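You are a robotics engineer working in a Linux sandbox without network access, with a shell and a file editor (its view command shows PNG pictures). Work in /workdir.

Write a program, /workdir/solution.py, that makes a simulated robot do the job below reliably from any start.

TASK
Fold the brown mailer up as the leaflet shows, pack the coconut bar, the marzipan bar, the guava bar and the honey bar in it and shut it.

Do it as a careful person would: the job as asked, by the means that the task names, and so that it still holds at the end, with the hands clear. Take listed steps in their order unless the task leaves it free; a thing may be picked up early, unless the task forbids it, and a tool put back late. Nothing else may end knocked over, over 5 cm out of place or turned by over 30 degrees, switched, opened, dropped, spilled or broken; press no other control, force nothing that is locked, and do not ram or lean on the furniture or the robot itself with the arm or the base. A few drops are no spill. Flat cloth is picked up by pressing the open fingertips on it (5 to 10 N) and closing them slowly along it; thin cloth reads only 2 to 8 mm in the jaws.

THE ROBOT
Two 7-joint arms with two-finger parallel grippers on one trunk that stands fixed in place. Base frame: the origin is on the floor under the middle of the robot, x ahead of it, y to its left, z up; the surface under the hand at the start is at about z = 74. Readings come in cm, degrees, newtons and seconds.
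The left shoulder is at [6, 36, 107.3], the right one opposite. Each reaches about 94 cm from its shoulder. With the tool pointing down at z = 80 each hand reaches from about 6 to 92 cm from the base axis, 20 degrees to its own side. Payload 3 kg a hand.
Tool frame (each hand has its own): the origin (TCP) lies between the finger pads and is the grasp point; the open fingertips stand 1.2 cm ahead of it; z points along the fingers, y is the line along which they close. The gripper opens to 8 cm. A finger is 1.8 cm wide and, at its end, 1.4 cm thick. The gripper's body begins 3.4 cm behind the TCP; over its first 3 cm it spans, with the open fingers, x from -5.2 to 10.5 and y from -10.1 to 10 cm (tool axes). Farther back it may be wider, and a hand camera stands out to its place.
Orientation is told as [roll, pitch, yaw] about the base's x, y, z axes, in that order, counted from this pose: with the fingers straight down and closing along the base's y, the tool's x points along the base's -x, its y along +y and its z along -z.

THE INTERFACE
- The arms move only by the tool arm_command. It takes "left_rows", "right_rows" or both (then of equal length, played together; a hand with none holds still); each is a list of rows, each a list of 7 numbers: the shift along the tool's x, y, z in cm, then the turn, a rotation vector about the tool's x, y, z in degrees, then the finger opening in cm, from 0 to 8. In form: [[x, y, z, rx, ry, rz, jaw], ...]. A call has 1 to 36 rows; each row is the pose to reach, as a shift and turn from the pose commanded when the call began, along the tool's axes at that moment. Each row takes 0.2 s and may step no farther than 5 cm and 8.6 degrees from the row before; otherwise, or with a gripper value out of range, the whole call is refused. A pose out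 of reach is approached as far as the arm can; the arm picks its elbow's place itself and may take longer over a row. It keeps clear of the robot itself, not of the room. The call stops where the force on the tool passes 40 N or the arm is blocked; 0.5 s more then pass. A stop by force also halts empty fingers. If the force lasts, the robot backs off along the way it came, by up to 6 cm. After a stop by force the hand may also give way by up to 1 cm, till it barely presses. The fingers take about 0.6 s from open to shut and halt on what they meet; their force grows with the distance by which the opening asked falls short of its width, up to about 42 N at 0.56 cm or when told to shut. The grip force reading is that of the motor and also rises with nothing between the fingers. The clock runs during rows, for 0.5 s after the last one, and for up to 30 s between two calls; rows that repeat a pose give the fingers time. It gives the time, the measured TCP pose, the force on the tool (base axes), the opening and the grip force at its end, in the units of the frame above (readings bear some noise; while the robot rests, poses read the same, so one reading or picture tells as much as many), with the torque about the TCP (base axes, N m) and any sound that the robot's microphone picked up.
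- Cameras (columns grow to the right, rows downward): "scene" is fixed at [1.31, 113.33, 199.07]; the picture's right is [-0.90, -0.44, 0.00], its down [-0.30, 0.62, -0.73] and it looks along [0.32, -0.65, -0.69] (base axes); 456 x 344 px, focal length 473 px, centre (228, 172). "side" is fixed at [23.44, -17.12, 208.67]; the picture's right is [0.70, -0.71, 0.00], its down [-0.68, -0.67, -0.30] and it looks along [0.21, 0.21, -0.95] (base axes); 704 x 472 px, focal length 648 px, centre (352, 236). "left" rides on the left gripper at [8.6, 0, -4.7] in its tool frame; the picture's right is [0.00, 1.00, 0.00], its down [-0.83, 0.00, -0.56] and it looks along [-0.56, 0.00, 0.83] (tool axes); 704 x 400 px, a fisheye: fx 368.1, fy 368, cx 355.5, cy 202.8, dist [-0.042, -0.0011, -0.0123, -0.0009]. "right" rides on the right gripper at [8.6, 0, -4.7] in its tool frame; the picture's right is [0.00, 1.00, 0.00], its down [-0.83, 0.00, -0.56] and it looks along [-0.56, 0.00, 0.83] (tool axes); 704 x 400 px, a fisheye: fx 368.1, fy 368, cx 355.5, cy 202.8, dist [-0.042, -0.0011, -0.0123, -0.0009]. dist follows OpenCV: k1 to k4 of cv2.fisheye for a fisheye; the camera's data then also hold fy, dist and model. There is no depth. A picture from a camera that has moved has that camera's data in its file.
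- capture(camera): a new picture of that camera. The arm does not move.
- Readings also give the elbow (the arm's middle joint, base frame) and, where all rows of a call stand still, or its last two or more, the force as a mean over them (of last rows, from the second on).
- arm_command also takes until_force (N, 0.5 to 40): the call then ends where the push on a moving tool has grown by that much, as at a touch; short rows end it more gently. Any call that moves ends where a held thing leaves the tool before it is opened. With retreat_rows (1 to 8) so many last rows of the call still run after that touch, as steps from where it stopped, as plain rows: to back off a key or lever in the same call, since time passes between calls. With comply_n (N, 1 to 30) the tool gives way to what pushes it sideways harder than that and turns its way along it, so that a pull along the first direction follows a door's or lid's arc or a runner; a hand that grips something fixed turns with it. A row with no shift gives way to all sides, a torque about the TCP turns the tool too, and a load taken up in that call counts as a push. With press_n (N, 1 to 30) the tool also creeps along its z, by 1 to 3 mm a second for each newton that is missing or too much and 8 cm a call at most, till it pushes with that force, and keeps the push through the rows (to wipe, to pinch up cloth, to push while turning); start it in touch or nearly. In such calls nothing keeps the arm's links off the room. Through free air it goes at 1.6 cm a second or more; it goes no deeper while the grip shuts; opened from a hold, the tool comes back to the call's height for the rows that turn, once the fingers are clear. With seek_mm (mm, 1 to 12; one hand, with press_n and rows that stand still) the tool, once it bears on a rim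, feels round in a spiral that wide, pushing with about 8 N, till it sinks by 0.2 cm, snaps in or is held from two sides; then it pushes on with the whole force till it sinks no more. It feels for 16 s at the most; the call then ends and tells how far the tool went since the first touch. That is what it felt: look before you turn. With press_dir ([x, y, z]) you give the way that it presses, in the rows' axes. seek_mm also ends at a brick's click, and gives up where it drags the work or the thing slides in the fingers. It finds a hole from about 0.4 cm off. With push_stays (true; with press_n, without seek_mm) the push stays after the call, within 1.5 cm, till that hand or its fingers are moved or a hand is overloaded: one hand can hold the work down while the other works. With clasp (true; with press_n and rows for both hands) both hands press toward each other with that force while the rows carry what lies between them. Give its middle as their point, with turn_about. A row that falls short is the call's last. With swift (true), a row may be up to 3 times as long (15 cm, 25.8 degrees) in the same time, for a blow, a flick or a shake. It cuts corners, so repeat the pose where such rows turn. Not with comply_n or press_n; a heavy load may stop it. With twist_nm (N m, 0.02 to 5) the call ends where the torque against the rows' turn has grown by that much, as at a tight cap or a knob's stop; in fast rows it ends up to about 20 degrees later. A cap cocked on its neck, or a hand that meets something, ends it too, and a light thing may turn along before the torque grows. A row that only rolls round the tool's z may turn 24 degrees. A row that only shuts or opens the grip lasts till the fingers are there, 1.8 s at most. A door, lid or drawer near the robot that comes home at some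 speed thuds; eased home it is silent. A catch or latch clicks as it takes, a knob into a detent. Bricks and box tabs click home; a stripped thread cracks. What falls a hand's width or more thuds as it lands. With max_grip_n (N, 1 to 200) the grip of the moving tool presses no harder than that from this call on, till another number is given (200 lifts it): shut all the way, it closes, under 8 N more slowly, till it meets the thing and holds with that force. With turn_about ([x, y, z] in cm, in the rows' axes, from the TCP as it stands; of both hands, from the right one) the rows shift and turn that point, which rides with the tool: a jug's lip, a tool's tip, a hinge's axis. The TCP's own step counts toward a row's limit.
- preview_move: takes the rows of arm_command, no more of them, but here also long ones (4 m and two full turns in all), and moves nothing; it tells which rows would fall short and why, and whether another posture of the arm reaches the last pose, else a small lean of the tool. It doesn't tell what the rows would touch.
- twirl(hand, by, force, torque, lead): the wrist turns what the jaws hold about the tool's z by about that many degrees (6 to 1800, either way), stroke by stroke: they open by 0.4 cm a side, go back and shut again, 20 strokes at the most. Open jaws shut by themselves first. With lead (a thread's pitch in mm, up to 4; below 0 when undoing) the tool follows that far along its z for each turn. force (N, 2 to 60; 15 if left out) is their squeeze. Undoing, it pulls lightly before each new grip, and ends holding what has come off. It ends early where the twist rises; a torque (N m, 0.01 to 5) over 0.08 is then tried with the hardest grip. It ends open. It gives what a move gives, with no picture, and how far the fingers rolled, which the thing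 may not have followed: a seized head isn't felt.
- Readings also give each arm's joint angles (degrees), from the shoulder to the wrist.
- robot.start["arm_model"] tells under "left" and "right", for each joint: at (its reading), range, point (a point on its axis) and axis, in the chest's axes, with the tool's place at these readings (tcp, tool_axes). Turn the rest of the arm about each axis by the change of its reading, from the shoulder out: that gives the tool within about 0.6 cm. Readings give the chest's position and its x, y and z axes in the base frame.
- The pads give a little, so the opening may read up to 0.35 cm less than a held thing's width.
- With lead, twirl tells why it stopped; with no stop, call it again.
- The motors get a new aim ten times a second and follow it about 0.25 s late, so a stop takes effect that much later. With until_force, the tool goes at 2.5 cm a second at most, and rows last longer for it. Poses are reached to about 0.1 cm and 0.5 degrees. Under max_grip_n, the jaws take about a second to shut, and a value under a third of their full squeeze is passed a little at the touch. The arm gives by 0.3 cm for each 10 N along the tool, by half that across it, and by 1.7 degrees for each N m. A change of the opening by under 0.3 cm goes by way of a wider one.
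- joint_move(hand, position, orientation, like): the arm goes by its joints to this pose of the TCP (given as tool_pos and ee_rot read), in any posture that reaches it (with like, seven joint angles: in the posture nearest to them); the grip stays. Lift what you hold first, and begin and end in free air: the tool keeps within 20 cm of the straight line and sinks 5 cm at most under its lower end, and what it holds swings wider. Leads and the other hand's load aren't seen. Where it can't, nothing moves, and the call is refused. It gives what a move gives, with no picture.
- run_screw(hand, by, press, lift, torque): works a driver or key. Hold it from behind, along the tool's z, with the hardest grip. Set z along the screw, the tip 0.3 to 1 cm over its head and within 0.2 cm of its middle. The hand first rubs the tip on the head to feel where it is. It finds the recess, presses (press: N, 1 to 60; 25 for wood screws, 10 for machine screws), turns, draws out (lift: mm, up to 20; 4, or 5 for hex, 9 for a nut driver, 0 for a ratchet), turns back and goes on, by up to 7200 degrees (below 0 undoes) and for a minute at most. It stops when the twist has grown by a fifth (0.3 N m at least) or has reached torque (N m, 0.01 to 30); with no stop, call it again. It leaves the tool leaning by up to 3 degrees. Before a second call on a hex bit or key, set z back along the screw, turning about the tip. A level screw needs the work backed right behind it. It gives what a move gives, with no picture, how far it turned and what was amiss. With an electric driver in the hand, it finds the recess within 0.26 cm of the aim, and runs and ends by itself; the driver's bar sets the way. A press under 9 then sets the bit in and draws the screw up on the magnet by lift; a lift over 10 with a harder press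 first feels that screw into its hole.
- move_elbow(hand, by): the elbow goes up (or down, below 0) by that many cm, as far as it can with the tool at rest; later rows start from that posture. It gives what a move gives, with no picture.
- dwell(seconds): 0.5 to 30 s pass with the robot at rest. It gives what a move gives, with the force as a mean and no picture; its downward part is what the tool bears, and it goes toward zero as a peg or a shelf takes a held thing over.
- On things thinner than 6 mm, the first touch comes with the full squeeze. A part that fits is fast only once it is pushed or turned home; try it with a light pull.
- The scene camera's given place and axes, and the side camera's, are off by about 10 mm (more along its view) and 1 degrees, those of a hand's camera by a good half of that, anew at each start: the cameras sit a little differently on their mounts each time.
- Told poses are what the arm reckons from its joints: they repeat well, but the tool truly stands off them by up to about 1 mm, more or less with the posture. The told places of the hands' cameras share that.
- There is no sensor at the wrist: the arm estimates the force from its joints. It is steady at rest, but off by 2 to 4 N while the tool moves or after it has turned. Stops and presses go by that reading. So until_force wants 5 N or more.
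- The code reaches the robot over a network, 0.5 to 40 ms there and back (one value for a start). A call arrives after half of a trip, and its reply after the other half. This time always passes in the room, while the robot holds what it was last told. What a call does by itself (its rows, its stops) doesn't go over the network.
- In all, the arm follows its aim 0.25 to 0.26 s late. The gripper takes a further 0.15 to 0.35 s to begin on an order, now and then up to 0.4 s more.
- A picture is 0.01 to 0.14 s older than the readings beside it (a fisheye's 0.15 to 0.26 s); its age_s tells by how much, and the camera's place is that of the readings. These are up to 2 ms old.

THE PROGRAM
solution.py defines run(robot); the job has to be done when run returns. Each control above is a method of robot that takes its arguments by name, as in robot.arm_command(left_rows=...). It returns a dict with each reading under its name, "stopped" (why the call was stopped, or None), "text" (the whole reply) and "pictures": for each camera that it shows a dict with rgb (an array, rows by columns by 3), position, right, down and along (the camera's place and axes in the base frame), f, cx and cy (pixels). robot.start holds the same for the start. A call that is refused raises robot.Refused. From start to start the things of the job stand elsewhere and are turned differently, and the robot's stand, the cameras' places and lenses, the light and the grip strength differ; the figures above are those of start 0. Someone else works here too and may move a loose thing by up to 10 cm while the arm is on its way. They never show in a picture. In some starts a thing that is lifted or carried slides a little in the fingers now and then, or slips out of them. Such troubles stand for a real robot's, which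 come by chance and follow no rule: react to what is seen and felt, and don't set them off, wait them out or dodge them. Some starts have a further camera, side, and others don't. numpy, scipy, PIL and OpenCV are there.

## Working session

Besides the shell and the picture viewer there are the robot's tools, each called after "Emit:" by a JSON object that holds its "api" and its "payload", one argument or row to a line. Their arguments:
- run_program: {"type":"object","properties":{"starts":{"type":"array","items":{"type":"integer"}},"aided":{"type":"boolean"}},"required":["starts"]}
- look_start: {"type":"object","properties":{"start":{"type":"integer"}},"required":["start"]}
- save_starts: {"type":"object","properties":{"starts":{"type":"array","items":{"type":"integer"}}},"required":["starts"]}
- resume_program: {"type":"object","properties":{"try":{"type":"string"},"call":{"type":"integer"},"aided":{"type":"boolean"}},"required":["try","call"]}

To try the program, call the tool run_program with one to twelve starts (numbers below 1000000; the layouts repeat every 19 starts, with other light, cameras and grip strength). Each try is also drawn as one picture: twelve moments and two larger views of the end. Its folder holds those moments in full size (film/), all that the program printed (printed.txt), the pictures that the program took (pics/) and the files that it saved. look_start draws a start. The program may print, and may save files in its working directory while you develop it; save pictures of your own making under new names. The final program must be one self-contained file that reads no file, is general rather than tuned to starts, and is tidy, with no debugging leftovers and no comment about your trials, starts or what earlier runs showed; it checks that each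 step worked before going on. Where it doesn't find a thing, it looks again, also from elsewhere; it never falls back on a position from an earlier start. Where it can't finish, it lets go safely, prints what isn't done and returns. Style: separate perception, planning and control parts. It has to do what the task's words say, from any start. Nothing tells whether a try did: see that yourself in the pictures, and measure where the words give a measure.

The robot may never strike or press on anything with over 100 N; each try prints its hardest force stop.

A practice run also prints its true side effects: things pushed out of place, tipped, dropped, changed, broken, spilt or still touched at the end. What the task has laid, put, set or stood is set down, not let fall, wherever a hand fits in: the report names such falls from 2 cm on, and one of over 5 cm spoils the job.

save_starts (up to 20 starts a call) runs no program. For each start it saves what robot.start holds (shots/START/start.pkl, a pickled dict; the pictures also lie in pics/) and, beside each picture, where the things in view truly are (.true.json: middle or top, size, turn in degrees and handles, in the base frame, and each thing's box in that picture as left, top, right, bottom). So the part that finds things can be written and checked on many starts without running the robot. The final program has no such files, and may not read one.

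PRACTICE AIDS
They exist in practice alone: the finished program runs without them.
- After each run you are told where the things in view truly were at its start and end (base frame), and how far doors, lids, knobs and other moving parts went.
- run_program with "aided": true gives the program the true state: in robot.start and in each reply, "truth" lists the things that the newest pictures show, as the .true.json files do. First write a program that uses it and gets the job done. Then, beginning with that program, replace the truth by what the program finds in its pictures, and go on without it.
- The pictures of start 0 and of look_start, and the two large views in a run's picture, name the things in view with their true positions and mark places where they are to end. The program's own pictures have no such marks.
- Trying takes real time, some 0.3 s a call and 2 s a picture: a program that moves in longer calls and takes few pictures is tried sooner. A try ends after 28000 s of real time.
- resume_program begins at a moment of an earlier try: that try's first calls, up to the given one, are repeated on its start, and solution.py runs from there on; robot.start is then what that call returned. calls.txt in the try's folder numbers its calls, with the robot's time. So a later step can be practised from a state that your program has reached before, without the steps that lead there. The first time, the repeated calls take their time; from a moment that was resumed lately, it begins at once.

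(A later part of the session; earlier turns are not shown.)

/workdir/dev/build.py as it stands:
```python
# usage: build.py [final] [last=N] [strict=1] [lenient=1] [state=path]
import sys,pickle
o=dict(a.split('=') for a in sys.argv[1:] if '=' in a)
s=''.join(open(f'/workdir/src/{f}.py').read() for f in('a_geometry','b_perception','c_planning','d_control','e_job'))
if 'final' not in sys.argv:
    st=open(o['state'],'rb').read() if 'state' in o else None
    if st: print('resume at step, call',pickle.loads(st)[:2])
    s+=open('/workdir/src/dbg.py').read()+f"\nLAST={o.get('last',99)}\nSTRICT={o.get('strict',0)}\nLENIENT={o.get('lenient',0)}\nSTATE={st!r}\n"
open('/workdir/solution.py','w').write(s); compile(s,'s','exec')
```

```bash
cd /workdir && sed -n 1000,1400p solution.py
```

```text
    def over(z):
        return Frame(*bar.frame.xy, FACING).hand((0, 0, z), *stance, jaw=0)

    return [Move({side: [raised(pose), over(14), over(8)], -side: make_way(bar, side)}, settle=True),
            Move({side: over(1)}, step=0.25, until_force=8)]


def drag_bar(shift, side, pose, jaw=0):
    """Slide the bar under the fingertips, which are at `pose`, by pressing on it."""
    there = pose._replace(pos=pose.pos + (*shift, 0), jaw=jaw)
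    return [Move({side: [pose] * 6 + [there]}, step=0.7, wait=4, settle=True, press_n=8),
            Move({side: raised(there)}, settle=True)]


def touch_by_wall(bar, box, side, pose):
    """Bring the shut fingers down along the inside of a side wall, on a bar that lies against it."""
    y = np.clip(box.local(bar.frame.origin)[1], -3, SLOT_Y)

    def over(x, z):
        return box.hand((x * side, y, z), -90, (-13 * side, 0), jaw=0)

    return [Move({side: [raised(pose), over(7, 14), over(7, 7)], -side: make_way(bar, side)}, settle=True),
            Move({side: [over(7, 4.7), over(7.6, 4.1), over(7.6, 1.5)]}, step=0.25, until_force=8)]


def pry_from_wall(box, side, pose):
    """Open the jaws: one finger takes the bar inward, and the other keeps the box from following.

    A bar that stands nearly as high as the wall is tipped over instead.
    """
    shift, jaw = (3, 0) if pose.pos[2] - TIP - TABLE_Z > RIM_Z - 0.8 else (1.1, 2.2)
    return drag_bar(-side * shift * box.axes[:2, 0], side, pose, jaw)


def straddle_bar(bar, side):
    over = partial(over_bar, bar, side)
    jaw = bar.size[1] + 1.6
    return [Move({side: [over(6, None), over(5.5, jaw)]}, settle=True),
            Move({side: over(GRIP_Z, jaw)}, step=0.5, until_force=10)]


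def lift_bar(bar, side):
    return [Move({side: over_bar(bar, side, GRIP_Z, 0)}, wait=3, max_grip_n=BAR_GRIP_N),
            Move({side: over_bar(bar, side, CARRY_Z, 0)}, step=1.5, carry=True)]


def park_bar(bar, place, side):
    def over(z, jaw=0):
        return place.hand((0, 0, z), -90, jaw=jaw)

    return [Move({side: over(CARRY_Z)}, step=2.5, settle=True, carry=True),
            Move({side: over(GRIP_Z + 0.05)}, step=0.8, wait=1, carry=True),
            Move({side: over(GRIP_Z + 0.05, bar.size[1] + 1.6)}, wait=2),
            Move({side: [over(5.5, None), over(10, 8)]}, settle=True, max_grip_n=FULL_GRIP_N)]


def lower_bar(pose, side):
    return Move({side: at_height(pose, GRIP_Z)._replace(jaw=None)}, step=0.5, until_force=8)


def free_slot(packed, box, side):
    """Where the next bar goes: the x of a free place on the floor, else on the others, and its height."""
    spans = [[corner[0] for corner in footprint(bar, box)] for bar in packed]
    for x in (side * OUTER_SLOT, side * INNER_SLOT, -side * OUTER_SLOT, -side * INNER_SLOT):
        room = 3.2 if abs(x) == OUTER_SLOT else 1.5
        if all(high < x - room or low > x + room for low, high in spans):
            return x, 0
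    middles = np.mean(spans, axis=1)
    bare = [x for x, bar in zip(middles, packed) if bar.size[2] == BAR[2] and (np.abs(middles - x) < 2.8).sum() == 1]
    x = min(bare, key=abs, default=-OUTER_SLOT * np.sign(middles.mean()))
    return np.clip(x, -OUTER_SLOT + 0.8, OUTER_SLOT - 0.8), BAR[2]


def pack_bar(bar, box, slot, height, side):
    """Set a bar in the box, across it, `slot` cm from the middle and `height` over the floor.

    Next to a side wall the hand leans inward to keep its finger off the wall; in the
    middle it stays just high enough for its fingers to clear the neighbouring bars.
    """
    outer = abs(slot) == OUTER_SLOT
    inward = -np.sign(slot) * outer
    low = max(1.6 if outer else 2.15, height + 1.3)

    def over(z, shift=0, jaw=0):
        return box.hand((slot + inward * shift, SLOT_Y, z), -90, (13 * inward, 0), jaw=jaw)

    def beside(x, z):
        return box.hand((x * side, -1.5, z), -90)

    jaw, clear = bar.size[1] + 0.6, 7.3
    return [Move({side: [beside(23, CARRY_Z), beside(14.5, CARRY_Z), beside(13, clear), over(clear, 1.1)]},
                 step=2.5, settle=True, carry=True),
            Move({side: [over(low + 1.4, 1.1), over(low + 0.7), over(low)]}, step=0.8, wait=1, carry=True),
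            Move({side: over(low, jaw=jaw)}, wait=3),
            Move({side: [over(low + 1.6, 0.5, jaw), over(clear, 1.1, jaw)]}, step=1.2)]


# Lid -------------------------------------------------------------------------

def leaning_hold(mailer, side):
    """Pinch the front wall near its end, leaning outward to leave room for the other hand."""
    box = mailer.frame
    pinch = partial(wall_pinch, box, side, 7 * side, lean=18)
    way = [box.hand((22 * side, -9, 12), outward(side), (18 * side, 0), jaw=3),
           pinch(-9, 7.5, 3), pinch(-5.4, 7, 3), pinch(-5.4, 2.6, 3)]
    return Hold([Move({side: way[:3]}, settle=True),
                 Move({side: way[3]}, step=1.5),
                 Move({side: pinch(z=2.6)}, wait=3),
                 Move({side: pinch(z=2.4)}, step=0.2)],
                [Move({side: pinch(z=2.5, jaw=3)}, wait=2),
                 Move({side: way[::-1]}, step=2.5, settle=True)])


def frontal_hold(mailer, side):
    """Pinch the front wall nearer its middle, coming in under a wing that is already folded."""
    box = mailer.frame

    def pinch(y, z, lean, jaw=3.5, x=4):
        return box.hand((x * side, y, z), outward(side), (0, -lean), jaw=jaw)

    way = [pinch(-14, 12, 10, x=18), pinch(-10, 6.3, 18), pinch(-5.6, 6.3, 18), pinch(-5.4, 4, 12),
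           pinch(-5.3, 2.7, 5)]
    return Hold([Move({side: way[:3]}, settle=True),
                 Move({side: way[3:]}, step=1.5),
                 Move({side: pinch(-5.3, 2.7, 5, 0)}, wait=3),
                 Move({side: pinch(-5.3, 2.4, 5, 0)}, step=0.2)],
                [Move({side: way[-1]}, wait=2),
                 Move({side: way[::-1]}, step=2.5, settle=True)])


def crease_tuck(box):
    """Pull the tuck flap of the upright lid forward and down with the far finger."""
    def finger(y, z, x=5.5):
        return box.hand((x, y, z), outward(RIGHT), (25, 0), (HALF_FINGER, -4), 8)

    def pull(angle):
        return finger(*on_panel((3.4, 14.6), 90 + angle, 3.5))

    return [Move({RIGHT: [box.hand((24, -2, 22), outward(RIGHT), jaw=8), finger(9, 21.5), finger(9, 18.2)]},
                 settle=True),
            Move({RIGHT: [pull(angle) for angle in (*range(0, 91, 15), 108)]}, step=0.7, wait=1),
            Move({RIGHT: [pull(70), pull(30), finger(5, 20), finger(8, 20, 20)]}, step=2, settle=True)]


def crease_wing(mailer, side):
    """Sweep a wing round to the lid's inside and pinch the two together."""
    back, lid = mailer.folds["back"], mailer.folds["lid"]
    box = mailer.frame.moved(0, np.clip((WALL * unit(back) + 5.5 * unit(back + lid))[0], 0.3, 1.2))

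    def finger(x, y, jaw, z=10.5):
        return box.hand((x * side, y, z), outward(side), (55 * side, 0), (0, side * (jaw + FINGER) / 2), jaw)

    def sweep(angle, jaw):
        x, y = behind_flap(angle, 3, (0.52, 0.7))
        return finger(8.7 + x, BASE_Y - y, jaw)

    return [Move({side: [finger(20, 7.2, 0, 14), finger(12.2, 7.2, 0)]}, settle=True),
            Move({side: [sweep(angle, 0) for angle in range(0, 61, 15)]
                  + [sweep(60, jaw) for jaw in range(1, 6)]}, step=0.8, wait=1),
            Move({side: [sweep(angle, 5) for angle in range(75, 136, 15)]
                  + [finger(6.5, 3, 2.6), finger(6.5, 4.3, 0)]}, step=0.6, wait=3),
            Move({side: finger(6.5, 0.2, 8)}, wait=4),
            Move({side: [finger(13, 0.2, 8, 13), finger(20, -2, 8, 17)]}, settle=True)]


def shut_lid(mailer):
    """The left hand folds lid and tuck over together and steers the tuck behind the front wall.

    The right hand backs the box up from behind while the tuck is bent furthest.
    """
    box, start = mailer.frame, mailer.folds["lid"]

    def hinge(lid):
        return np.interp(lid, [10, 35], [5.3, 5.6]), HALF_CARD + WALL

    def roof(y, z, using, jaw, lean=15):
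        return box.hand((-2, y, z), outward(LEFT), (-6, -lean), (0, using), jaw)

    def on_tuck(lid, tuck, shift=(0, 0), jaw=4.3):
        early = lid + tuck < 105
        spot = on_panel(hinge(lid) + LID * unit(90 + lid), 90 + lid + tuck, 3.5 if early else 2.1)
        return roof(*spot + shift, -jaw / 2 - FINGER * early, jaw)

    def on_lid(lid, jaw=8, lean=2, depth=0):
        return roof(*on_panel(hinge(lid), 90 + lid, 5.5, HALF_CARD - depth), jaw / 2, jaw, lean)

    def backing(x, y, z):
        return box.hand((x, y, z), 90, (0, 34), (-HALF_FINGER, 0), 8)

    tipping = ((0, 40), (3, 52), (7, 65), (12, 78), (20, 86), (35, 73), (50, 60))
    if start > 15:
        tipping = (min(start, 50), 60), (50, 60)
    behind = 2.2 * (start <= 15)
    tucking = ((51, 72), (52, 85), (54, 98), (56, 110), (62, 110), (68, 108), (74, 106))
    return [Move({RIGHT: [box.hand((28, 0, 14), outward(RIGHT), jaw=8), backing(26, 9, 8)],
                  LEFT: [box.hand((-20, 0, 23), outward(LEFT), jaw=4.3), on_tuck(*tipping[0], (behind, 4))]},
                 settle=True),
            Move({LEFT: on_tuck(*tipping[0], (behind, 0))}, step=2),
            Move({LEFT: [on_tuck(*angles) for angles in tipping]}, step=0.6, wait=1),
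            Move({RIGHT: [backing(16, 9, 4.2), backing(1.5, 8, 4.2)]}, settle=True),
            Move({RIGHT: backing(1.5, 5.7, 4.2)}, step=0.5),
            Move({LEFT: [on_tuck(*angles) for angles in tucking]}, step=0.5, wait=1),
            Move({LEFT: on_lid(74, 5.2, 11)}, step=0.2, swing=2, wait=2),
            Move({RIGHT: [backing(1.5, 9, 6), backing(24, 9.5, 10), box.hand((28, 0, 14), outward(RIGHT))]}),
            Move({LEFT: [on_lid(75, 5.2), on_lid(75)]}, swing=3, wait=2),
            Move({LEFT: [on_lid(83), on_lid(90)]}, step=0.2, wait=1),
            Move({LEFT: on_lid(90, depth=-8)}, settle=True)]


def press_lid(box):
    """Press the lid's front edge home with both fingertips."""
    def press(z):
        return box.hand((0, -3.4, z), -90, jaw=8)

    return [Move({LEFT: press(10)}, settle=True),
            Move({LEFT: press(4.6)}, step=0.3, wait=2, until_force=18),
            Move({LEFT: press(12)}, settle=True)]


# ----------------------------------------------------------------------------
# Control
# ----------------------------------------------------------------------------

FINGERS_DOWN = np.diag([-1.0, 1, -1])
ROWS_PER_CALL = 36
MOST_JOLTS = 2
LEAST_SPIN = {LEFT: -180.0, RIGHT: -125.0}
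POSTURE = [0.0, 0.0, 20.0, 140.0, 0.0, 50.0, -50.0]


def lean_and_spin(rot, side):
    """Split a hand's orientation, with the spin counted within that wrist's range."""
    axis = np.cross(rot[:, 2], [0, 0, 1])
    size = np.linalg.norm(axis)
    lean = axis / max(size, 1e-9) * np.degrees(np.arctan2(size, -rot[2, 2]))
    x = turn(*lean).T @ rot[:, 0]
    spin = np.degrees(np.arctan2(-x[1], -x[0]))
    return vec(lean[0], lean[1], (spin - LEAST_SPIN[side]) % 360 + LEAST_SPIN[side])


def pose_numbers(pose, side):
    return np.r_[pose.pos, lean_and_spin(pose.rot, side), pose.jaw]


def numbers_pose(n):
    return Pose(n[:3], turn(n[3], n[4], 0) @ turn(0, 0, n[5]) @ FINGERS_DOWN, n[6])


def command_row(start, pose):
    shift = start.rot.T @ (pose.pos - start.pos)
    rotvec = Rotation.from_matrix(start.rot.T @ pose.rot).as_rotvec(degrees=True)
    return [float(value) for value in (*shift, *rotvec, np.clip(pose.jaw, 0, 8))]


class Arms:
    """Plays planned moves and keeps track of what each hand was last told."""

    def __init__(self, robot):
        self.robot = robot
        self.reading = robot.start
        self.aim = {side: self.pose(side) for side in SIDES}
        self.heard_click = False
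        self.cramped = set()

    def width(self, side):
        return float(self.reading[HAND[side] + "_gripper_width"])

    def force(self, side):
        return vec(*self.reading[HAND[side] + "_force"])

    def pose(self, side):
        rot = Rotation.from_euler("xyz", self.reading[HAND[side] + "_ee_rot"], degrees=True)
        return Pose(vec(*self.reading[HAND[side] + "_tool_pos"]),
                    rot.as_matrix() @ FINGERS_DOWN, self.width(side))

    def do(self, *moves):
        """Play moves in turn; False if a touch ended a guarded one, or a slip a carrying one."""
        for move in moves:
            if not self._play(move):
                return False
            if move.settle:
                self._adopt(move.paths)
        return True

    def straighten(self, *sides):
        """Rows let the elbows drift; bring them back, with the hands in free air."""
        for side in sides:
            joints = self.reading[HAND[side] + "_joint angles"]
            if abs(joints[2] - POSTURE[2]) > 15 or joints[5] < 0:
                self.swing_to(side, self.pose(side))

    def swing_to(self, side, pose):
        """Take a hand to `pose` by the arm's joints, into its easy posture, if the robot can."""
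        angles = Rotation.from_matrix(pose.rot @ FINGERS_DOWN).as_euler("xyz", degrees=True)
        try:
            self.reading = self.robot.joint_move(hand=HAND[side], position=pose.pos.tolist(),
                                                 orientation=angles.tolist(), like=POSTURE)
        except self.robot.Refused:
            return
        self._adopt([side])
        self.cramped.discard(side)

    def _adopt(self, sides):
        for side in sides:
            self.aim[side] = self.pose(side)._replace(jaw=self.aim[side].jaw)

    def _rows(self, move):
        """Cut a move's legs into rows; the hands pass their waypoints together."""
        now = {side: pose_numbers(self.aim[side], side) for side in move.paths}
        rows = {side: [] for side in move.paths}
        for leg in range(max(map(len, move.paths.values()))):
            goal = {}
            for side, path in move.paths.items():
                pose = path[min(leg, len(path) - 1)]
                jaw = now[side][6] if pose.jaw is None else pose.jaw
                goal[side] = pose_numbers(pose._replace(jaw=jaw), side)
            changes = np.array([goal[side] - now[side] for side in goal])
            count = int(np.ceil(max(1, np.linalg.norm(changes[:, :3], axis=1).max() / move.step,
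                                    np.linalg.norm(changes[:, 3:6], axis=1).max() / move.swing)))
            for side in goal:
                rows[side] += map(numbers_pose, np.linspace(now[side], goal[side], count + 1)[1:])
            now = goal
        wait = max(move.wait, 2 * move.settle)
        return {side: poses + poses[-1:] * wait for side, poses in rows.items()}

    def _play(self, move):
        rows, options, jolts = self._rows(move), move.options, 0
        while any(rows.values()):
            sent = {side: poses[:ROWS_PER_CALL] for side, poses in rows.items()}
            before = dict(self.aim)
            self.reading = self.robot.arm_command(**options, **{
                HAND[side] + "_rows": [command_row(before[side], pose) for pose in poses]
                for side, poses in sent.items()})
            self.aim.update({side: poses[-1] for side, poses in sent.items()})
            text, stopped = self.reading["text"], self.reading["stopped"]
            self.heard_click |= "click" in text
            if stopped:
                self._adopt(SIDES)
                slipped = "left the tool" in stopped
                if move.carry if slipped else "until_force" in options:
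                    return False
                jolts += not slipped
                if jolts > (0 if move.settle or move.carry else MOST_JOLTS):
                    raise Trouble("the arm was stopped: " + stopped)
                # Card that snags on a finger or springs off it ends the call and relaxes
                # both hands, so the idle hand is sent back to its aim with the other rows.
                row = re.search(r"stopped in row (\d+)", text)
                done = int(row.group(1)) if row else ROWS_PER_CALL
                rest = {side: poses[done:] or poses[-1:] for side, poses in rows.items()}
                rows = self._rows(Move({**before, **rest}))
                continue
            for side, poses in sent.items():
                if re.search(HAND[side] + r" hand[^\n]*short by", text):
                    self._adopt([side])
                    last = len(rows[side]) <= ROWS_PER_CALL
                    if last and np.linalg.norm(self.aim[side].pos - poses[-1].pos) > 1.0:
                        self.cramped.add(side)
                        raise Trouble(f"the {HAND[side]} hand could not reach its place")
            rows = {side: poses[ROWS_PER_CALL:] for side, poses in rows.items()}
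        return True


# ----------------------------------------------------------------------------
# The job
# ----------------------------------------------------------------------------

ATTEMPTS = 6
MOST_STROKES = 20
GOOD_MATCH = 0.55
FLAT_GRIP = 0.36
TAB_PINCHES = (0.69, 0.69, 0.95, 0.4, 0.85, 0.69)
SURVEY_SHIFTS = ((0, 0), (8, -9), (-8, 6))


def require(condition, otherwise):
    if not condition:
        raise Trouble(otherwise)


class Job:
    """Runs the steps in order. Each step checks its result and can be done over."""

    def __init__(self, robot):
        self.robot = robot
        self.arms = Arms(robot)
        self.cameras = {side: Camera() for side in SIDES}
        self.table = None
        self.mailer = None
        self.bars = {}
        self.releases = {}

    @property
    def box(self):
        return self.mailer.frame

    def steps(self):
        return [
            ("find the mailer and the bars", self.survey),
            ("make room on the table", self.make_room),
            ("crease the front wall", self.crease_front),
            ("crease the back wall", self.crease_back),
```

```bash
cd /workdir && sed -n 1400,1730p solution.py; cat dev/inject.py; cat dev/inj.sh; cat dev/s.sh
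```

```text
            ("crease the back wall", self.crease_back),
            ("raise the back wall", self.raise_back),
            *[(f"{what} on the {HAND[side]}", partial(step, side)) for side in (RIGHT, LEFT)
              for what, step in (("fold the ears", self.fold_ears), ("raise the flap", self.raise_side))],
            *[(f"lock the {HAND[side]} wall", partial(self.lock_side, side)) for side in (RIGHT, LEFT)],
            *[(f"pack the {name} bar", partial(self.pack, name)) for name in BAR_TINTS],
            ("fold the tuck flap", self.crease_tuck),
            *[(f"fold the {HAND[side]} wing", partial(self.crease_wing, side)) for side in (RIGHT, LEFT)],
            ("shut the lid", self.shut)]

    def run(self):
        steps = self.steps()
        for index, (title, step) in enumerate(steps):
            if not self.attempt(title, step):
                print("Not done:", "; ".join(title for title, _ in steps[index:]))
                return
        print("Done: the four bars are in the shut mailer.")

    def attempt(self, title, step):
        for _ in range(ATTEMPTS):
            try:
                step()
                return True
            except (Trouble, ValueError, self.robot.Refused) as trouble:
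                print(f"Could not {title}: {trouble}")
                self.back_off()
        return False

    # Hands ---------------------------------------------------------------------

    def back_off(self):
        """Set down what is carried, let go of everything and take both hands clear."""
        self.releases.clear()
        for side in SIDES:
            if self.arms.aim[side].jaw == 0 and self.arms.width(side) > BAR[2] - 0.4:
                self.try_moves([lower_bar(self.arms.pose(side), side)])
        self.try_moves(back_off({side: self.arms.pose(side) for side in SIDES}))
        for side in sorted(self.arms.cramped):
            if self.arms.pose(side).pos[2] > TABLE_Z + 7:
                self.arms.swing_to(side, rest_pose(side))

    def try_moves(self, moves):
        for move in moves:
            try:
                self.arms.do(move)
            except (Trouble, self.robot.Refused) as trouble:
                print("Could not back off all the way:", trouble)

    def approach(self, plan):
        """Play a plan's first move, and plan anew till the mailer is still where it was."""
        for _ in range(ATTEMPTS):
            before = self.box
            self.arms.do(plan()[0])
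            mailer, match = fit_mailer(self.views(), self.mailer)
            if match > GOOD_MATCH and mailer.frame.near(before, 0.6, 2.5):
                break
            self.inspect()
            if self.box.near(before, 0.6, 2.5):
                self.arms.do(plan()[0])
                break
        for move in plan()[1:]:
            self.arms.do(move)

    def hold(self, kind, side):
        """Have this hand, and only this one, hold the mailer."""
        if side not in self.releases:
            if self.releases:
                self.arms.do(*kind(self.mailer, side).take)
            else:
                self.approach(lambda: kind(self.mailer, side).take)
            self.releases[side] = kind(self.mailer, side).release
        self.release(-side)
        if kind is deep_hold and self.arms.width(side) > FLAT_GRIP:
            self.arms.do(*seat_pinch(self.box, side))
        if kind is not ear_hold:
            require(0.1 < self.arms.width(side) < 0.6, "the front wall is not flat between the fingers")
        self.mailer = self.mailer.folded({"front": 89})

    def release(self, *sides):
        for side in sides:
            self.arms.do(*self.releases.pop(side, ()))

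    def hold_at_work_place(self, side, kind=deep_hold):
        goal = work_place(self.table, self.mailer)
        self.hold(kind, side)
        if not self.box.near(goal, 2, 5):
            self.arms.do(tow(self.box, goal, side, self.arms.aim[side]))
            self.update(self.mailer.placed(goal))
            self.releases[side] = kind(self.mailer, side).release
            self.inspect()

    # Eyes ----------------------------------------------------------------------

    def views(self, sides=SIDES):
        return [View(self.robot.capture(camera=HAND[side])["pictures"][HAND[side]], self.cameras[side],
                     self.arms.width(side), self.arms.pose(-side)) for side in sides]

    def update(self, mailer):
        """Take the mailer's new place and shape over; the bars in it have gone along."""
        for name, bar in self.bars.items():
            if is_inside(bar, self.box):
                self.bars[name] = bar._replace(frame=mailer.frame.moved(*self.box.offset(bar.frame)))
        self.mailer = mailer

    def inspect(self, expected=(), from_above=False):
        """Measure the mailer with the free hands' cameras; `expected` gives creases just worked on."""
        expected = dict(expected)
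        guess = self.mailer.folded(expected)
        free = [side for side in SIDES if side not in self.releases]
        view = view_from_above if from_above or guess.folds["back"] < 45 else view_from_front
        front_is_held = self.releases or guess.folds["inner", RIGHT] > 80
        changed = list(expected) if front_is_held else ["front", *expected]
        for far_view in [None] if self.releases else [None, *survey_moves((0, 0))]:
            if far_view:
                self.arms.do(far_view)
                guess = search_mailer(self.views(), guess.placed(Frame(50, 0, self.box.yaw)), (20, 30), 60)
            self.arms.do(view(guess.frame, free))
            self.arms.straighten(*free)
            mailer, match = track_mailer(self.views(free), guess, changed)
            if match > GOOD_MATCH:
                return self.update(mailer)
        raise Trouble("the mailer does not look as it should")

    def confirm(self, name, usual, least):
        self.inspect({name: usual})
        require(self.mailer.folds[name] > least, "the fold did not stay")

    def look_for_bars(self, names):
        missing = list(names)
        for move in itertools.chain(corner_views(), *map(survey_moves, SURVEY_SHIFTS)):
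            if missing:
                self.arms.do(move)
                missing = self.note_bars(self.views(), missing)
        require(not missing, "not in sight: the bar of " + " and of ".join(missing))

    def note_bars(self, views, names, box=None):
        """Remember where the views show these bars; returns the names of those not shown."""
        found = {name: find_bar(views, name, box) for name in names}
        self.bars.update({name: bar for name, bar in found.items() if bar})
        return [name for name, bar in found.items() if not bar]

    def look_into_box(self, name, side):
        """Find a bar in the box or next to it, where it may lie aslant or partly hidden."""
        self.approach(lambda: [view_into(self.box, side, self.arms.aim[side])])
        self.look_for_bars(self.note_bars(self.views([side]), [name], self.box))

    # Steps ---------------------------------------------------------------------

    def survey(self):
        for shift in SURVEY_SHIFTS:
            views = []
            for move in survey_moves(shift):
                self.arms.do(move)
                views += self.views()
            mailer = search_mailer(views[-2:], Mailer(Frame(54, -6, 0)), (26, 34), 180)
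            mailer, match = fit_mailer(views, mailer, calibrate=True)
            if match > 0.75:
                break
        require(match > 0.75, "the flat mailer is not in sight")
        self.arms.do(view_from_above(mailer.frame, SIDES))
        views += self.views()
        self.mailer, _ = fit_mailer(views, mailer, calibrate=True)
        self.table = find_table(views)
        require(self.table, "the table's edge is not in sight")
        self.look_for_bars(self.note_bars(views, BAR_TINTS))

    def pick(self, name):
        """Pick a bar up, checking its place from just above it; returns the hand that has it."""
        for _ in range(ATTEMPTS):
            bar = self.bars[name]
            side = side_of(bar, self.box, self.table)
            if not is_hemmed_in(bar, self.mailer) and self.arms.do(*reach_bar(bar, side, self.arms.aim[side])):
                unseen = self.note_bars(self.views([side]), [name], self.box if bar.perch else None)
                self.look_for_bars(unseen)
                if not self.bars[name].frame.near(bar.frame, 1.5, 360):
                    continue
                bar = self.bars[name]
                way_back = reach_bar(bar, side, self.arms.aim[side]) if unseen else []
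                if self.arms.do(*way_back, *straddle_bar(bar, side)):
                    lifted = self.arms.do(*lift_bar(bar, side))
                    require(lifted and abs(self.arms.width(side) - bar.size[1]) < 0.6,
                            "the bar is not between the fingers")
                    return side
            require(not is_inside(bar, self.box), "the bar lies on the mailer's base")
            self.drag_clear(name, side)
        raise Trouble("the hand cannot get at the bar")

    def drag_clear(self, name, side):
        bar = self.bars[name]
        goal = self.box.moved(*open_spot(bar, self.other_bars(name), self.mailer)).xy
        if self.arms.do(*touch_bar(bar, self.box, side, self.arms.aim[side])):
            self.arms.do(Move({side: raised(self.arms.aim[side])}, settle=True))
            return self.look_for_bars([name])
        self.arms.do(*drag_bar(goal - bar.frame.xy, side, self.arms.aim[side]))
        self.bars[name] = bar._replace(frame=Frame(*goal, bar.frame.yaw))

    def other_bars(self, name):
        return [bar for other, bar in self.bars.items() if other != name]

    def put_aside(self, name):
        if not is_in_the_way(self.bars[name].frame.xy, self.box, self.table):
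            return
        side = self.pick(name)
        place = parking_place(self.bars[name], self.other_bars(name), self.box, self.table)
        require(self.arms.do(*park_bar(self.bars[name], place, side)), "the bar slipped from the fingers")
        self.look_for_bars(self.note_bars(self.views([side]), [name]))
        require(self.bars[name].frame.near(place, 2, 360), "the bar does not lie where it was put")

    def make_room(self):
        for name in sorted(self.bars, key=lambda name: -abs(self.bars[name].frame.xy[1])):
            require(self.attempt(f"put the {name} bar aside", partial(self.put_aside, name)), "a bar is in the way")

    def slide_to_edge(self):
        self.inspect()
        for _ in range(MOST_STROKES):
            if is_at_edge(self.box, self.table):
                return
            self.approach(lambda: slide_stroke(self.box, self.table))
            self.mailer = self.mailer.placed(next_stop(self.box, self.table))
            self.inspect()
        raise Trouble("the mailer does not slide to the table's edge")

    def crease_front(self):
        self.slide_to_edge()
        self.approach(lambda: crease_front(self.box))
        self.confirm("front", 50, 25)

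    def crease_back(self):
        self.hold_at_work_place(LEFT)
        self.arms.do(*crease_back(self.box))
        self.release(LEFT)
        self.confirm("back", 25, 15)

    def raise_back(self):
        self.approach(lambda: raise_back(self.box))
        self.confirm("back", 65, 50)

    def fold_ears(self, side):
        self.hold_at_work_place(-side)
        self.arms.do(*fold_ears(self.box, side))
        ears = ("front ear", side), ("back ear", side)
        self.inspect(dict.fromkeys(ears, 85), from_above=True)
        require(all(self.mailer.folds[ear] > 55 for ear in ears), "an ear did not stay folded")

    def raise_side(self, side):
        self.hold_at_work_place(-side)
        self.arms.do(*raise_side(self.box, side))
        self.confirm(("outer", side), 25, 14)

    def lock_side(self, side):
        wall = [(name, side) for name in ("front ear", "back ear", "outer", "top", "inner")]
        curled = self.mailer.folds["inner", side] > 45
        self.arms.heard_click &= curled
        if not self.arms.heard_click:
            self.inspect({("outer", side): 80} if curled else {})
            if side == RIGHT:
                self.hold(deep_hold, RIGHT)
            self.hold(ear_hold if side == RIGHT else deep_hold, -side)
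            self.inspect({"front": 87, "back": 87})
            require(min(self.mailer.folds["front"], self.mailer.folds["back"]) > 76, "a wall slipped from the hold")
            self.arms.do(*roll_side(self.box, side, curled))
            self.mailer = self.mailer.folded(dict.fromkeys(wall, 70))
            for pinch in TAB_PINCHES:
                self.arms.do(*seat_tab(self.box, side, pinch))
                if self.arms.heard_click:
                    break
            self.arms.do(*leave_side(self.box, side))
        require(self.arms.heard_click, "the tab did not click home")
        self.mailer = self.mailer.folded(dict.fromkeys(wall, 89.5))

    def pack(self, name):
        self.release(*SIDES)
        self.inspect()
        side = side_of(self.bars[name], self.box, self.table)
        if not is_inside(self.bars[name], self.box):
            side = self.pick(name)
            packed = [bar for bar in self.other_bars(name) if is_inside(bar, self.box)]
            slot, height = free_slot(packed, self.box, side)
            if not self.arms.do(*pack_bar(self.bars[name], self.box, slot, height, side)):
                print(f"The {name} bar slipped from the fingers.")
        self.look_into_box(name, side)
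        require(is_inside(self.bars[name], self.box), "the bar is not in the box")
        if not is_stowed(self.bars[name], self.box):
            side = side_of(self.bars[name], self.box, self.table)
            self.arms.do(*touch_by_wall(self.bars[name], self.box, side, self.arms.aim[side]))
            self.arms.do(*pry_from_wall(self.box, side, self.arms.aim[side]))
            self.look_into_box(name, side)
        require(is_stowed(self.bars[name], self.box), "the bar lies in the lid's way")

    def crease_tuck(self):
        self.inspect()
        self.hold_at_work_place(LEFT, leaning_hold)
        reach, pull, leave = crease_tuck(self.box)
        self.arms.do(reach, pull)
        bent = self.arms.force(RIGHT)
        self.arms.do(leave)
        require(np.linalg.norm(bent - self.arms.force(RIGHT)) > 5, "the finger did not feel the flap bend")
        self.mailer = self.mailer.folded({"tuck": 48})
        self.inspect()

    def crease_wing(self, side):
        self.release(side)
        self.hold(leaning_hold if side == RIGHT else frontal_hold, -side)
        moves = crease_wing(self.mailer, side)
        self.arms.do(*moves[:3])
        pinched = FLAT_GRIP < self.arms.width(side) < 1.2
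        self.arms.do(*moves[3:])
        require(pinched, "the wing was not pinched to the lid")
        self.confirm(("wing", side), 95, 75)

    def shut(self):
        self.release(*SIDES)
        self.inspect({"lid": self.mailer.folds["lid"]})
        if self.mailer.folds["lid"] < 68:
            self.approach(lambda: shut_lid(self.mailer))
            self.mailer = self.mailer.folded({"tuck": 90})
            self.confirm("lid", 87, 68)
        over, press, away = press_lid(self.box)
        home = self.arms.do(over, press)
        self.arms.do(away)
        require(home, "the lid does not go all the way down")
        self.confirm("lid", 90, 82)


def run(robot):
    Job(robot).run()

_pack_bar = pack_bar; _n = [0]
def pack_bar(bar, box, slot, height, side):
    moves = _pack_bar(bar, box, slot, height, side)
    k = int(re.search(r'start(\d+)', os.getcwd()).group(1)) % 8
    plan = [{0: 8.3}, {1: 7.0}, {1: 8.6}, {0: 9.5}, {0: 4.3}, {3: 8.0}, {2: 7.2, 3: 6.0}, {1: 0.3, 2: 4.0}][k]
    x = plan.get(_n[0]); _n[0] += 1
    if x is None: return moves
    print('  INJECT', x)
    h = lambda x, z, jaw=0: box.hand((x * side, -1, z), -90, jaw=jaw)
    return [Move({side: [h(23, 3.6), h(14.5, 3.6), h(13, 7.3), h(x, 7.3)]}, step=2.5, carry=True), Move({side: h(x, 7.3, 4.2)}, wait=4), Move({side: h(x, 9, 4.2)}), Move({side: h(x, 9, 0)}, wait=3)]
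for d in /workdir/runs/$1_*; do echo "## ${d##*start}"; grep -E "INJECT|Could|GAVE|TROU|slipped|Error|== end" $d/log.txt | cut -c1-130 | uniq -c | sed 's/^ *//' ; grep "  bars " $d/log.txt | tail -1; done
python3 /workdir/dev/sum.py $1 | grep -v "changed by as much\|:bars" | sed -E 's/ out of reach, approached as far as the arm can: row [0-9]+//; s/ \(the readings.*//; s/ [rl](fe|be|o|t|i)=(8[5-9]|9[0-4])//g' | cut -c1-135 | awk '{k=$0; gsub(/[0-9.,-]+/,"",k); if(/^####/){delete s} if(s[k]++<2) print}'
```

```bash
cd /workdir && bash dev/inj.sh 083; for s in 232 237; do grep -n -i -B2 -A2 "stop" runs/083_start$s/log.txt | cut -c1-200 | head -70; done
```

```text
## 232
1 Could not crease the front wall: the fold did not stay
1   INJECT 8.3
1 Could not pack the coconut bar: the arm was stopped: stopped in row 9 (left hand): the force on the tool passed its limit at 40 N 
1 Could not pack the coconut bar: the bar lies in the lid's way
1 == end call 484 t 859.5
  bars c[-5.0,-1.1,1.1,0.3] m[-1.7,-0.8,1.1,0.3] g[5.7,-1.0,1.1,-0.7] h[1.9,-1.0,1.1,-0.7] seen [1.9,-0.9,0.9]
## 233
1   INJECT 7.0
1 Could not pack the marzipan bar: the bar lies in the lid's way
1 == end call 395 t 752.6
  bars c[-4.9,-0.8,1.1,0.1] m[-4.3,-1.0,2.8,0.1] g[5.2,-0.7,1.1,-0.9] h[1.7,-0.7,1.1,-0.9] seen [1.7,-0.7,0.5]
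## 234
1   INJECT 8.6
1 Could not pack the marzipan bar: the bar lies in the lid's way
1 == end call 364 t 703.4
  bars c[-4.9,-0.6,1.1,2.0] m[-5.0,-1.0,2.8,3.0] g[5.5,-0.8,1.1,0.0] h[1.8,-0.8,1.1,0.0] seen [1.6,-0.6,0.7]
## 235
1   INJECT 9.5
1 Could not pack the coconut bar: the bar is not in the box
1 The honey bar slipped from the fingers.
1 Could not pack the honey bar: the bar is not in the box
1 == end call 454 t 848.4
  bars c[-5.5,-1.0,1.1,-1.0] m[-1.7,-1.1,1.1,0.0] g[5.7,-0.9,1.1,0.0] h[2.1,-1.0,1.1,-1.0] seen [1.8,-0.9,0.7]
## 236
1   INJECT 4.3
1 Could not pack the guava bar: the bar is not between the fingers
1 == end call 383 t 731.0
  bars c[-4.3,-0.9,1.1,0.6] m[5.5,-0.7,1.1,-0.4] g[1.8,-0.7,1.1,-0.4] h[2.0,-0.7,2.8,-0.4] seen [1.2,0.3,1.5]
## 237
1   INJECT 8.0
3 Could not pack the honey bar: the bar lies in the lid's way
1 Could not pack the honey bar: the arm was stopped: stopped in row 9 (right hand): the force on the tool passed its limit at 40 N (
1 == end call 462 t 835.5
  bars c[-5.6,-1.1,1.1,0.5] m[-1.8,-1.1,1.1,0.5] g[4.9,-0.6,1.1,-2.5] h[1.1,-0.8,1.9,0.5] seen [0.9,-0.7,2.1]
## 238
1   INJECT 7.2
1   INJECT 6.0
1 == end call 444 t 807.4
  bars c[-6.2,-0.6,1.1,0.3] m[-2.5,-0.7,1.1,0.3] g[4.9,-0.8,1.1,0.3] h[6.0,-0.8,2.8,0.3] seen [5.6,0.2,1.0]
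## 239
1   INJECT 0.3
1   INJECT 4.0
1 == end call 358 t 694.4
  bars c[-5.6,-0.7,1.1,-0.4] m[-0.4,-0.9,1.1,-0.4] g[4.0,-1.0,1.1,-0.4] h[-0.3,-0.7,2.8,0.6] seen [-1.6,0.4,1.2]
18-    .29/0 l[0,0,-2]j0.00 r[1,3,3]j0.00 [-0.1,-0.1,-0.1]  
19-    .30/0 l[0,2,5]j0.00 r[3,5,10]j0.00 [-0.1,-0.1,-0.1]  
20:  !! 31 ['stopped in row 3 (left hand): the force on the tool passed its limit at 40 N']
21-    .31/0 l[-1,-2,3]j0.00 r[0,0,2]j0.00 [-0.3,-0.3,0.1]  
22-    .32/0 l[1,-1,0]j0.00 r[-1,-1,-2]j0.00 [-0.4,-0.5,-0.7] z0.1 
--
26-    .40/0 l[1,-1,0]j0.00 r[-1,0,-2]j0.00 [0.0,-0.1,-0.0] z0.1 
27-    .41/0 l[1,2,8]j0.00 r[1,1,5]j0.00 [0.0,-0.1,-0.0]  
28:  !! 42 ['stopped in row 9 (left hand): the force on the tool passed its limit at 40 N']
29-    .42/0 l[-2,0,6]j0.00 r[-2,1,4]j0.00 [-2.4,-1.2,-0.2]  
30-    .43/0 l[1,1,1]j0.00 r[-2,1,-1]j0.00 [-2.4,-1.2,-0.6] z0.1 
--
34-    .50/0 l[1,1,1]j0.00 r[-2,0,1]j0.00 [-0.0,-0.1,-0.3] z0.1 
35-    .51/0 l[2,4,7]j0.00 r[-1,2,10]j0.00 [-0.1,-0.2,0.1]  
36:  !! 52 ['stopped in row 12 (right hand): the force on the tool passed its limit at 40 N']
37-    .52/0 l[1,0,4]j0.00 r[0,0,4]j0.00 [0.4,-0.9,16.4]  
38-    .53/0 l[0,-1,1]j0.00 r[2,2,-1]j0.00 [0.4,-0.9,16.4] z0.1 
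--
42-    .60/0 l[0,-1,1]j0.00 r[0,-1,-1]j0.00 [-0.1,-0.0,0.1] z0.1 
43-    .61/0 l[0,1,9]j0.00 r[1,0,5]j0.00 [-0.1,-0.0,0.1]  
44:  !! 62 ['stopped in row 18 (left hand): the force on the tool passed its limit at 40 N']
45-    .62/0 l[1,4,8]j1.31 r[0,-1,3]j0.00 [0.2,-1.0,25.1] z0.1 
46-    .63/0 l[0,1,0]j0.00 r[1,2,1]j0.00 [0.3,-0.9,25.3] z0.1 
--
57-    .83/0 l[1,0,-1]j0.00 r[-1,-1,-1]j0.00 [-0.1,0.0,0.1] z0.1 
58-    .84/0 l[4,1,7]j0.00 r[2,-1,5]j0.00 [-0.1,0.0,0.1]  
59:  !! 85 ['stopped in row 27 (left hand): the force on the tool passed its limit at 40 N']
60-    .85/0 l[-1,-1,1]j0.00 r[-2,-1,3]j0.00 [1.1,1.4,34.7] z0.1 
61-    .86/0 l[-1,0,-2]j0.00 r[-2,1,-2]j0.00 [1.1,1.4,34.7] z0.1 
--
65-    .95/0 l[-1,0,1]j0.00 r[0,1,-1]j0.00 [-0.1,0.1,-0.1] z0.1 
66-    .96/0 l[1,-2,8]j0.00 r[1,-1,6]j0.00 [-0.1,0.1,-0.1]  
67:  !! 97 ['stopped in row 23 (left hand): the force on the tool passed its limit at 40 N']
68-    .97/0 l[2,-2,2]j0.00 r[0,-1,4]j0.00 [2.3,0.9,28.5]  
69-    .98/0 l[0,-1,-1]j0.00 r[0,1,1]j0.00 [2.4,0.8,28.5] z0.1 
--
80-    .119/0 l[1,-3,2]j3.98 r[0,-3,0]j0.00 [-0.0,0.1,-0.1] z0.1 
81-    .120/0 l[1,-3,2]j3.98 r[5,-8,22]j0.00 [-0.0,0.1,-0.1]  
82:  !! 121 ['stopped in row 12 (right hand): the force on the tool passed its limit at 40 N']
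83-    .122/0 l[1,-2,2]j3.98 r[0,3,27]j0.00 [0.2,1.0,-0.1]  F=8
84-    .123/0 l[1,-2,1]j3.98 r[1,3,26]j0.00 [0.2,1.0,-0.1]  
--
202-    .254/2 l[0,-2,12]j0.00 r[-3,3,5]j2.12 [0.2,0.1,-0.4]  ri=71 rt=91
203-    .255/3 l[0,-1,12]j0.00 r[-1,1,8]j1.62 [0.2,0.1,-0.4]  ri=94 rt=76
204:  !! 256 ['stopped in row 3 (left hand): the force on the tool passed its limit at 40 N']
205-    .257/4 l[1,-1,16]j0.00 r[5,1,7]j0.92 [0.1,0.1,-0.4]  ri=110 rt=70
206-    .258/5 l[0,-1,16]j0.00 r[0,1,-1]j1.04 [0.1,0.1,-0.4] z0.1 ri=101 rt=78
--
264-    .315/0 l[1,-1,1]j8.00 r[0,1,-1]j8.00 [-0.0,0.1,0.3]  
265-    .319/0 l[3,-2,0]j0.00 r[0,0,-3]j8.00 [-0.0,0.1,0.3]  
266:  !! 320 ['stopped in row 18 (left hand): the force on the tool changed by as much as was asked']
267-    .320/1 l[-1,0,0]j0.00 r[1,1,-2]j8.00 [-0.0,0.1,-0.2]  
268:  !! 321 ['stopped in row 9 (left hand): the force on the tool passed its limit at 40 N']
269-    .321/0 l[-1,0,1]j2.20 r[1,1,-1]j8.00 [-0.9,0.0,-0.2]  
270:Could not pack the coconut bar: the arm was stopped: stopped in row 9 (left hand): the force on the tool passed its limit at 40 N (the readings are from after the stop); the commanded pose is now 
271-    .322/0 l[-1,1,0]j4.68 r[1,1,-2]j8.00 [-1.6,-0.0,-0.9]  
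272-    .323/0 l[-1,1,1]j4.68 r[1,0,-3]j8.00 [-1.6,-0.0,-0.9]  
--
275-    .327/0 l[-3,1,0]j8.00 r[1,0,-2]j8.00 [-0.1,0.1,0.2]  
276-    .331/0 l[-1,0,1]j0.00 r[0,2,-2]j8.00 [-0.1,0.1,0.2]  
277:  !! 332 ['stopped in row 19 (left hand): the force on the tool changed by as much as was asked']
278-    .332/1 l[0,1,-1]j0.00 r[0,-1,-3]j8.00 [-0.1,0.1,0.2]  
279-    .333/0 l[2,-1,7]j2.19 r[1,0,-3]j8.00 [-0.3,0.1,0.2]  
--
287-    .344/0 l[-2,1,-1]j7.99 r[1,1,-2]j8.00 [-0.0,0.1,0.2]  
288-    .348/0 l[0,0,-1]j0.00 r[0,0,-3]j8.00 [-0.0,0.1,0.2]  
289:  !! 349 ['stopped in row 19 (left hand): the force on the tool changed by as much as was asked']
290-    .349/1 l[0,1,0]j0.00 r[1,0,-3]j8.00 [-0.1,0.1,0.2]  
291-    .350/0 l[1,4,3]j2.21 r[1,0,-2]j8.00 [-2.0,0.0,-0.3]  F=87
47-    .69/0 l[3,0,-1]j0.00 r[0,0,-1]j0.00 [-0.1,0.0,0.1] z0.1 
48-    .70/0 l[2,-2,6]j0.00 r[0,-1,7]j0.00 [-0.1,0.0,0.1]  
49:  !! 71 ['stopped in row 10 (left hand): the force on the tool passed its limit at 40 N']
50-    .71/0 l[2,-2,4]j0.27 r[-3,0,0]j0.00 [0.5,0.3,10.5] z0.1 
51-    .72/0 l[-1,0,2]j0.00 r[0,-2,0]j0.00 [0.5,0.3,10.6] z0.1 
--
69-    .101/0 l[1,-1,0]j4.00 r[1,2,-1]j0.00 [-0.0,-0.0,-0.0] z0.1 
70-    .102/0 l[1,-1,-1]j4.00 r[5,-5,21]j0.00 [-0.0,-0.0,-0.0]  
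71:  !! 103 ['stopped in row 9 (right hand): the force on the tool passed its limit at 40 N']
72-    .104/0 l[0,-7,0]j4.00 r[4,8,22]j0.00 [0.1,0.7,0.5]  F=97
73-    .105/0 l[-1,-3,0]j4.00 r[4,8,22]j0.00 [0.1,0.7,0.5]  F=47
--
212-    .249/1 l[2,0,7]j2.38 r[2,-1,-1]j0.27 [-0.1,0.0,-0.2]  li=65 lt=95
213-    .250/2 l[0,0,6]j1.99 r[1,-1,-2]j0.27 [-0.1,0.0,0.3]  li=82 lt=83
214:  !! 251 ['stopped in row 3 (left hand): the held thing left the tool']
215-    .252/3 l[1,-3,1]j1.39 r[0,1,-1]j0.27 [-0.1,-0.1,0.3] z0.1 li=102 lt=72
216-    .253/4 l[-3,-3,0]j0.92 r[4,1,0]j0.27 [-0.0,-0.1,-0.2] z0.1 li=110 lt=70
--
286-    .331/0 l[-1,2,-2]j8.00 r[0,0,0]j8.00 [-0.1,0.0,-0.0]  
287-    .335/0 l[-1,2,-1]j8.00 r[4,1,2]j0.00 [-0.1,0.0,-0.0]  
288:  !! 336 ['stopped in row 8 (right hand): the force on the tool changed by as much as was asked']
289-    .336/1 l[-1,2,-1]j8.00 r[-2,0,1]j0.00 [-0.1,0.0,-0.0]  
290-    .337/0 l[-2,3,-1]j8.00 r[-3,0,8]j0.00 [-0.1,0.0,-0.0]  
--
298-    .348/0 l[-1,2,-2]j8.00 r[-2,0,-2]j8.00 [0.0,-0.0,0.1]  
299-    .352/0 l[-2,3,-2]j8.00 r[-1,1,-1]j0.00 [0.0,-0.0,0.1]  
300:  !! 353 ['stopped in row 10 (right hand): the force on the tool changed by as much as was asked']
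301-    .353/1 l[-2,3,-2]j8.00 r[-3,0,2]j0.00 [0.0,-0.0,0.1]  
302-    .354/0 l[-2,2,-1]j8.00 r[-3,-3,8]j0.00 [0.0,-0.0,0.1]  
--
310-    .366/0 l[1,1,0]j8.00 r[-1,-1,0]j8.00 [0.0,-0.0,-0.0]  
311-    .370/0 l[0,0,-1]j8.00 r[-1,0,1]j0.00 [0.0,-0.0,-0.0]  
312:  !! 371 ['stopped in row 11 (right hand): the force on the tool changed by as much as was asked']
313-    .371/1 l[-2,1,-2]j8.00 r[0,-1,0]j0.00 [0.0,-0.0,-0.0]  
314-    .372/0 l[-3,1,-1]j8.00 r[0,-1,0]j0.00 [0.0,-0.0,-0.0]  
--
322-    .383/0 l[-2,1,-2]j8.00 r[-1,-2,-3]j7.96 [-0.0,-0.1,-0.1]  
323-    .387/0 l[-1,1,-1]j8.00 r[-1,-1,-2]j0.00 [-0.0,-0.1,-0.1]  
324:  !! 388 ['stopped in row 17 (right hand): the force on the tool changed by as much as was asked']
325-    .388/1 l[-1,3,-2]j8.00 r[0,-1,0]j0.00 [-0.0,-0.1,-0.1]  
326:  !! 389 ['stopped in row 9 (right hand): the force on the tool passed its limit at 40 N']
327-    .389/0 l[-1,2,-1]j8.00 r[0,0,0]j1.48 [0.2,-0.1,-0.1]  
328:Could not pack the honey bar: the arm was stopped: stopped in row 9 (right hand): the force on the tool passed its limit at 40 N (the readings are from after the stop); the commanded pose is now t
329-    .390/0 l[-1,2,-1]j8.00 r[-2,-1,3]j3.99 [1.0,-0.1,0.5]  
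330-    .391/0 l[-2,3,1]j8.00 r[0,0,0]j3.98 [1.0,-0.1,0.5]  
```

```bash
cd /workdir && python3 dev/build.py final && cp solution.py dev/final_084.py && rm -rf src_084 && cp -r src src_084 && python3 -m pyflakes solution.py 2>&1 | head; grep -n "open(\|import os\|pickle\|truth\|INJECT" solution.py
```

```text
python3.13: No module named pyflakes
```

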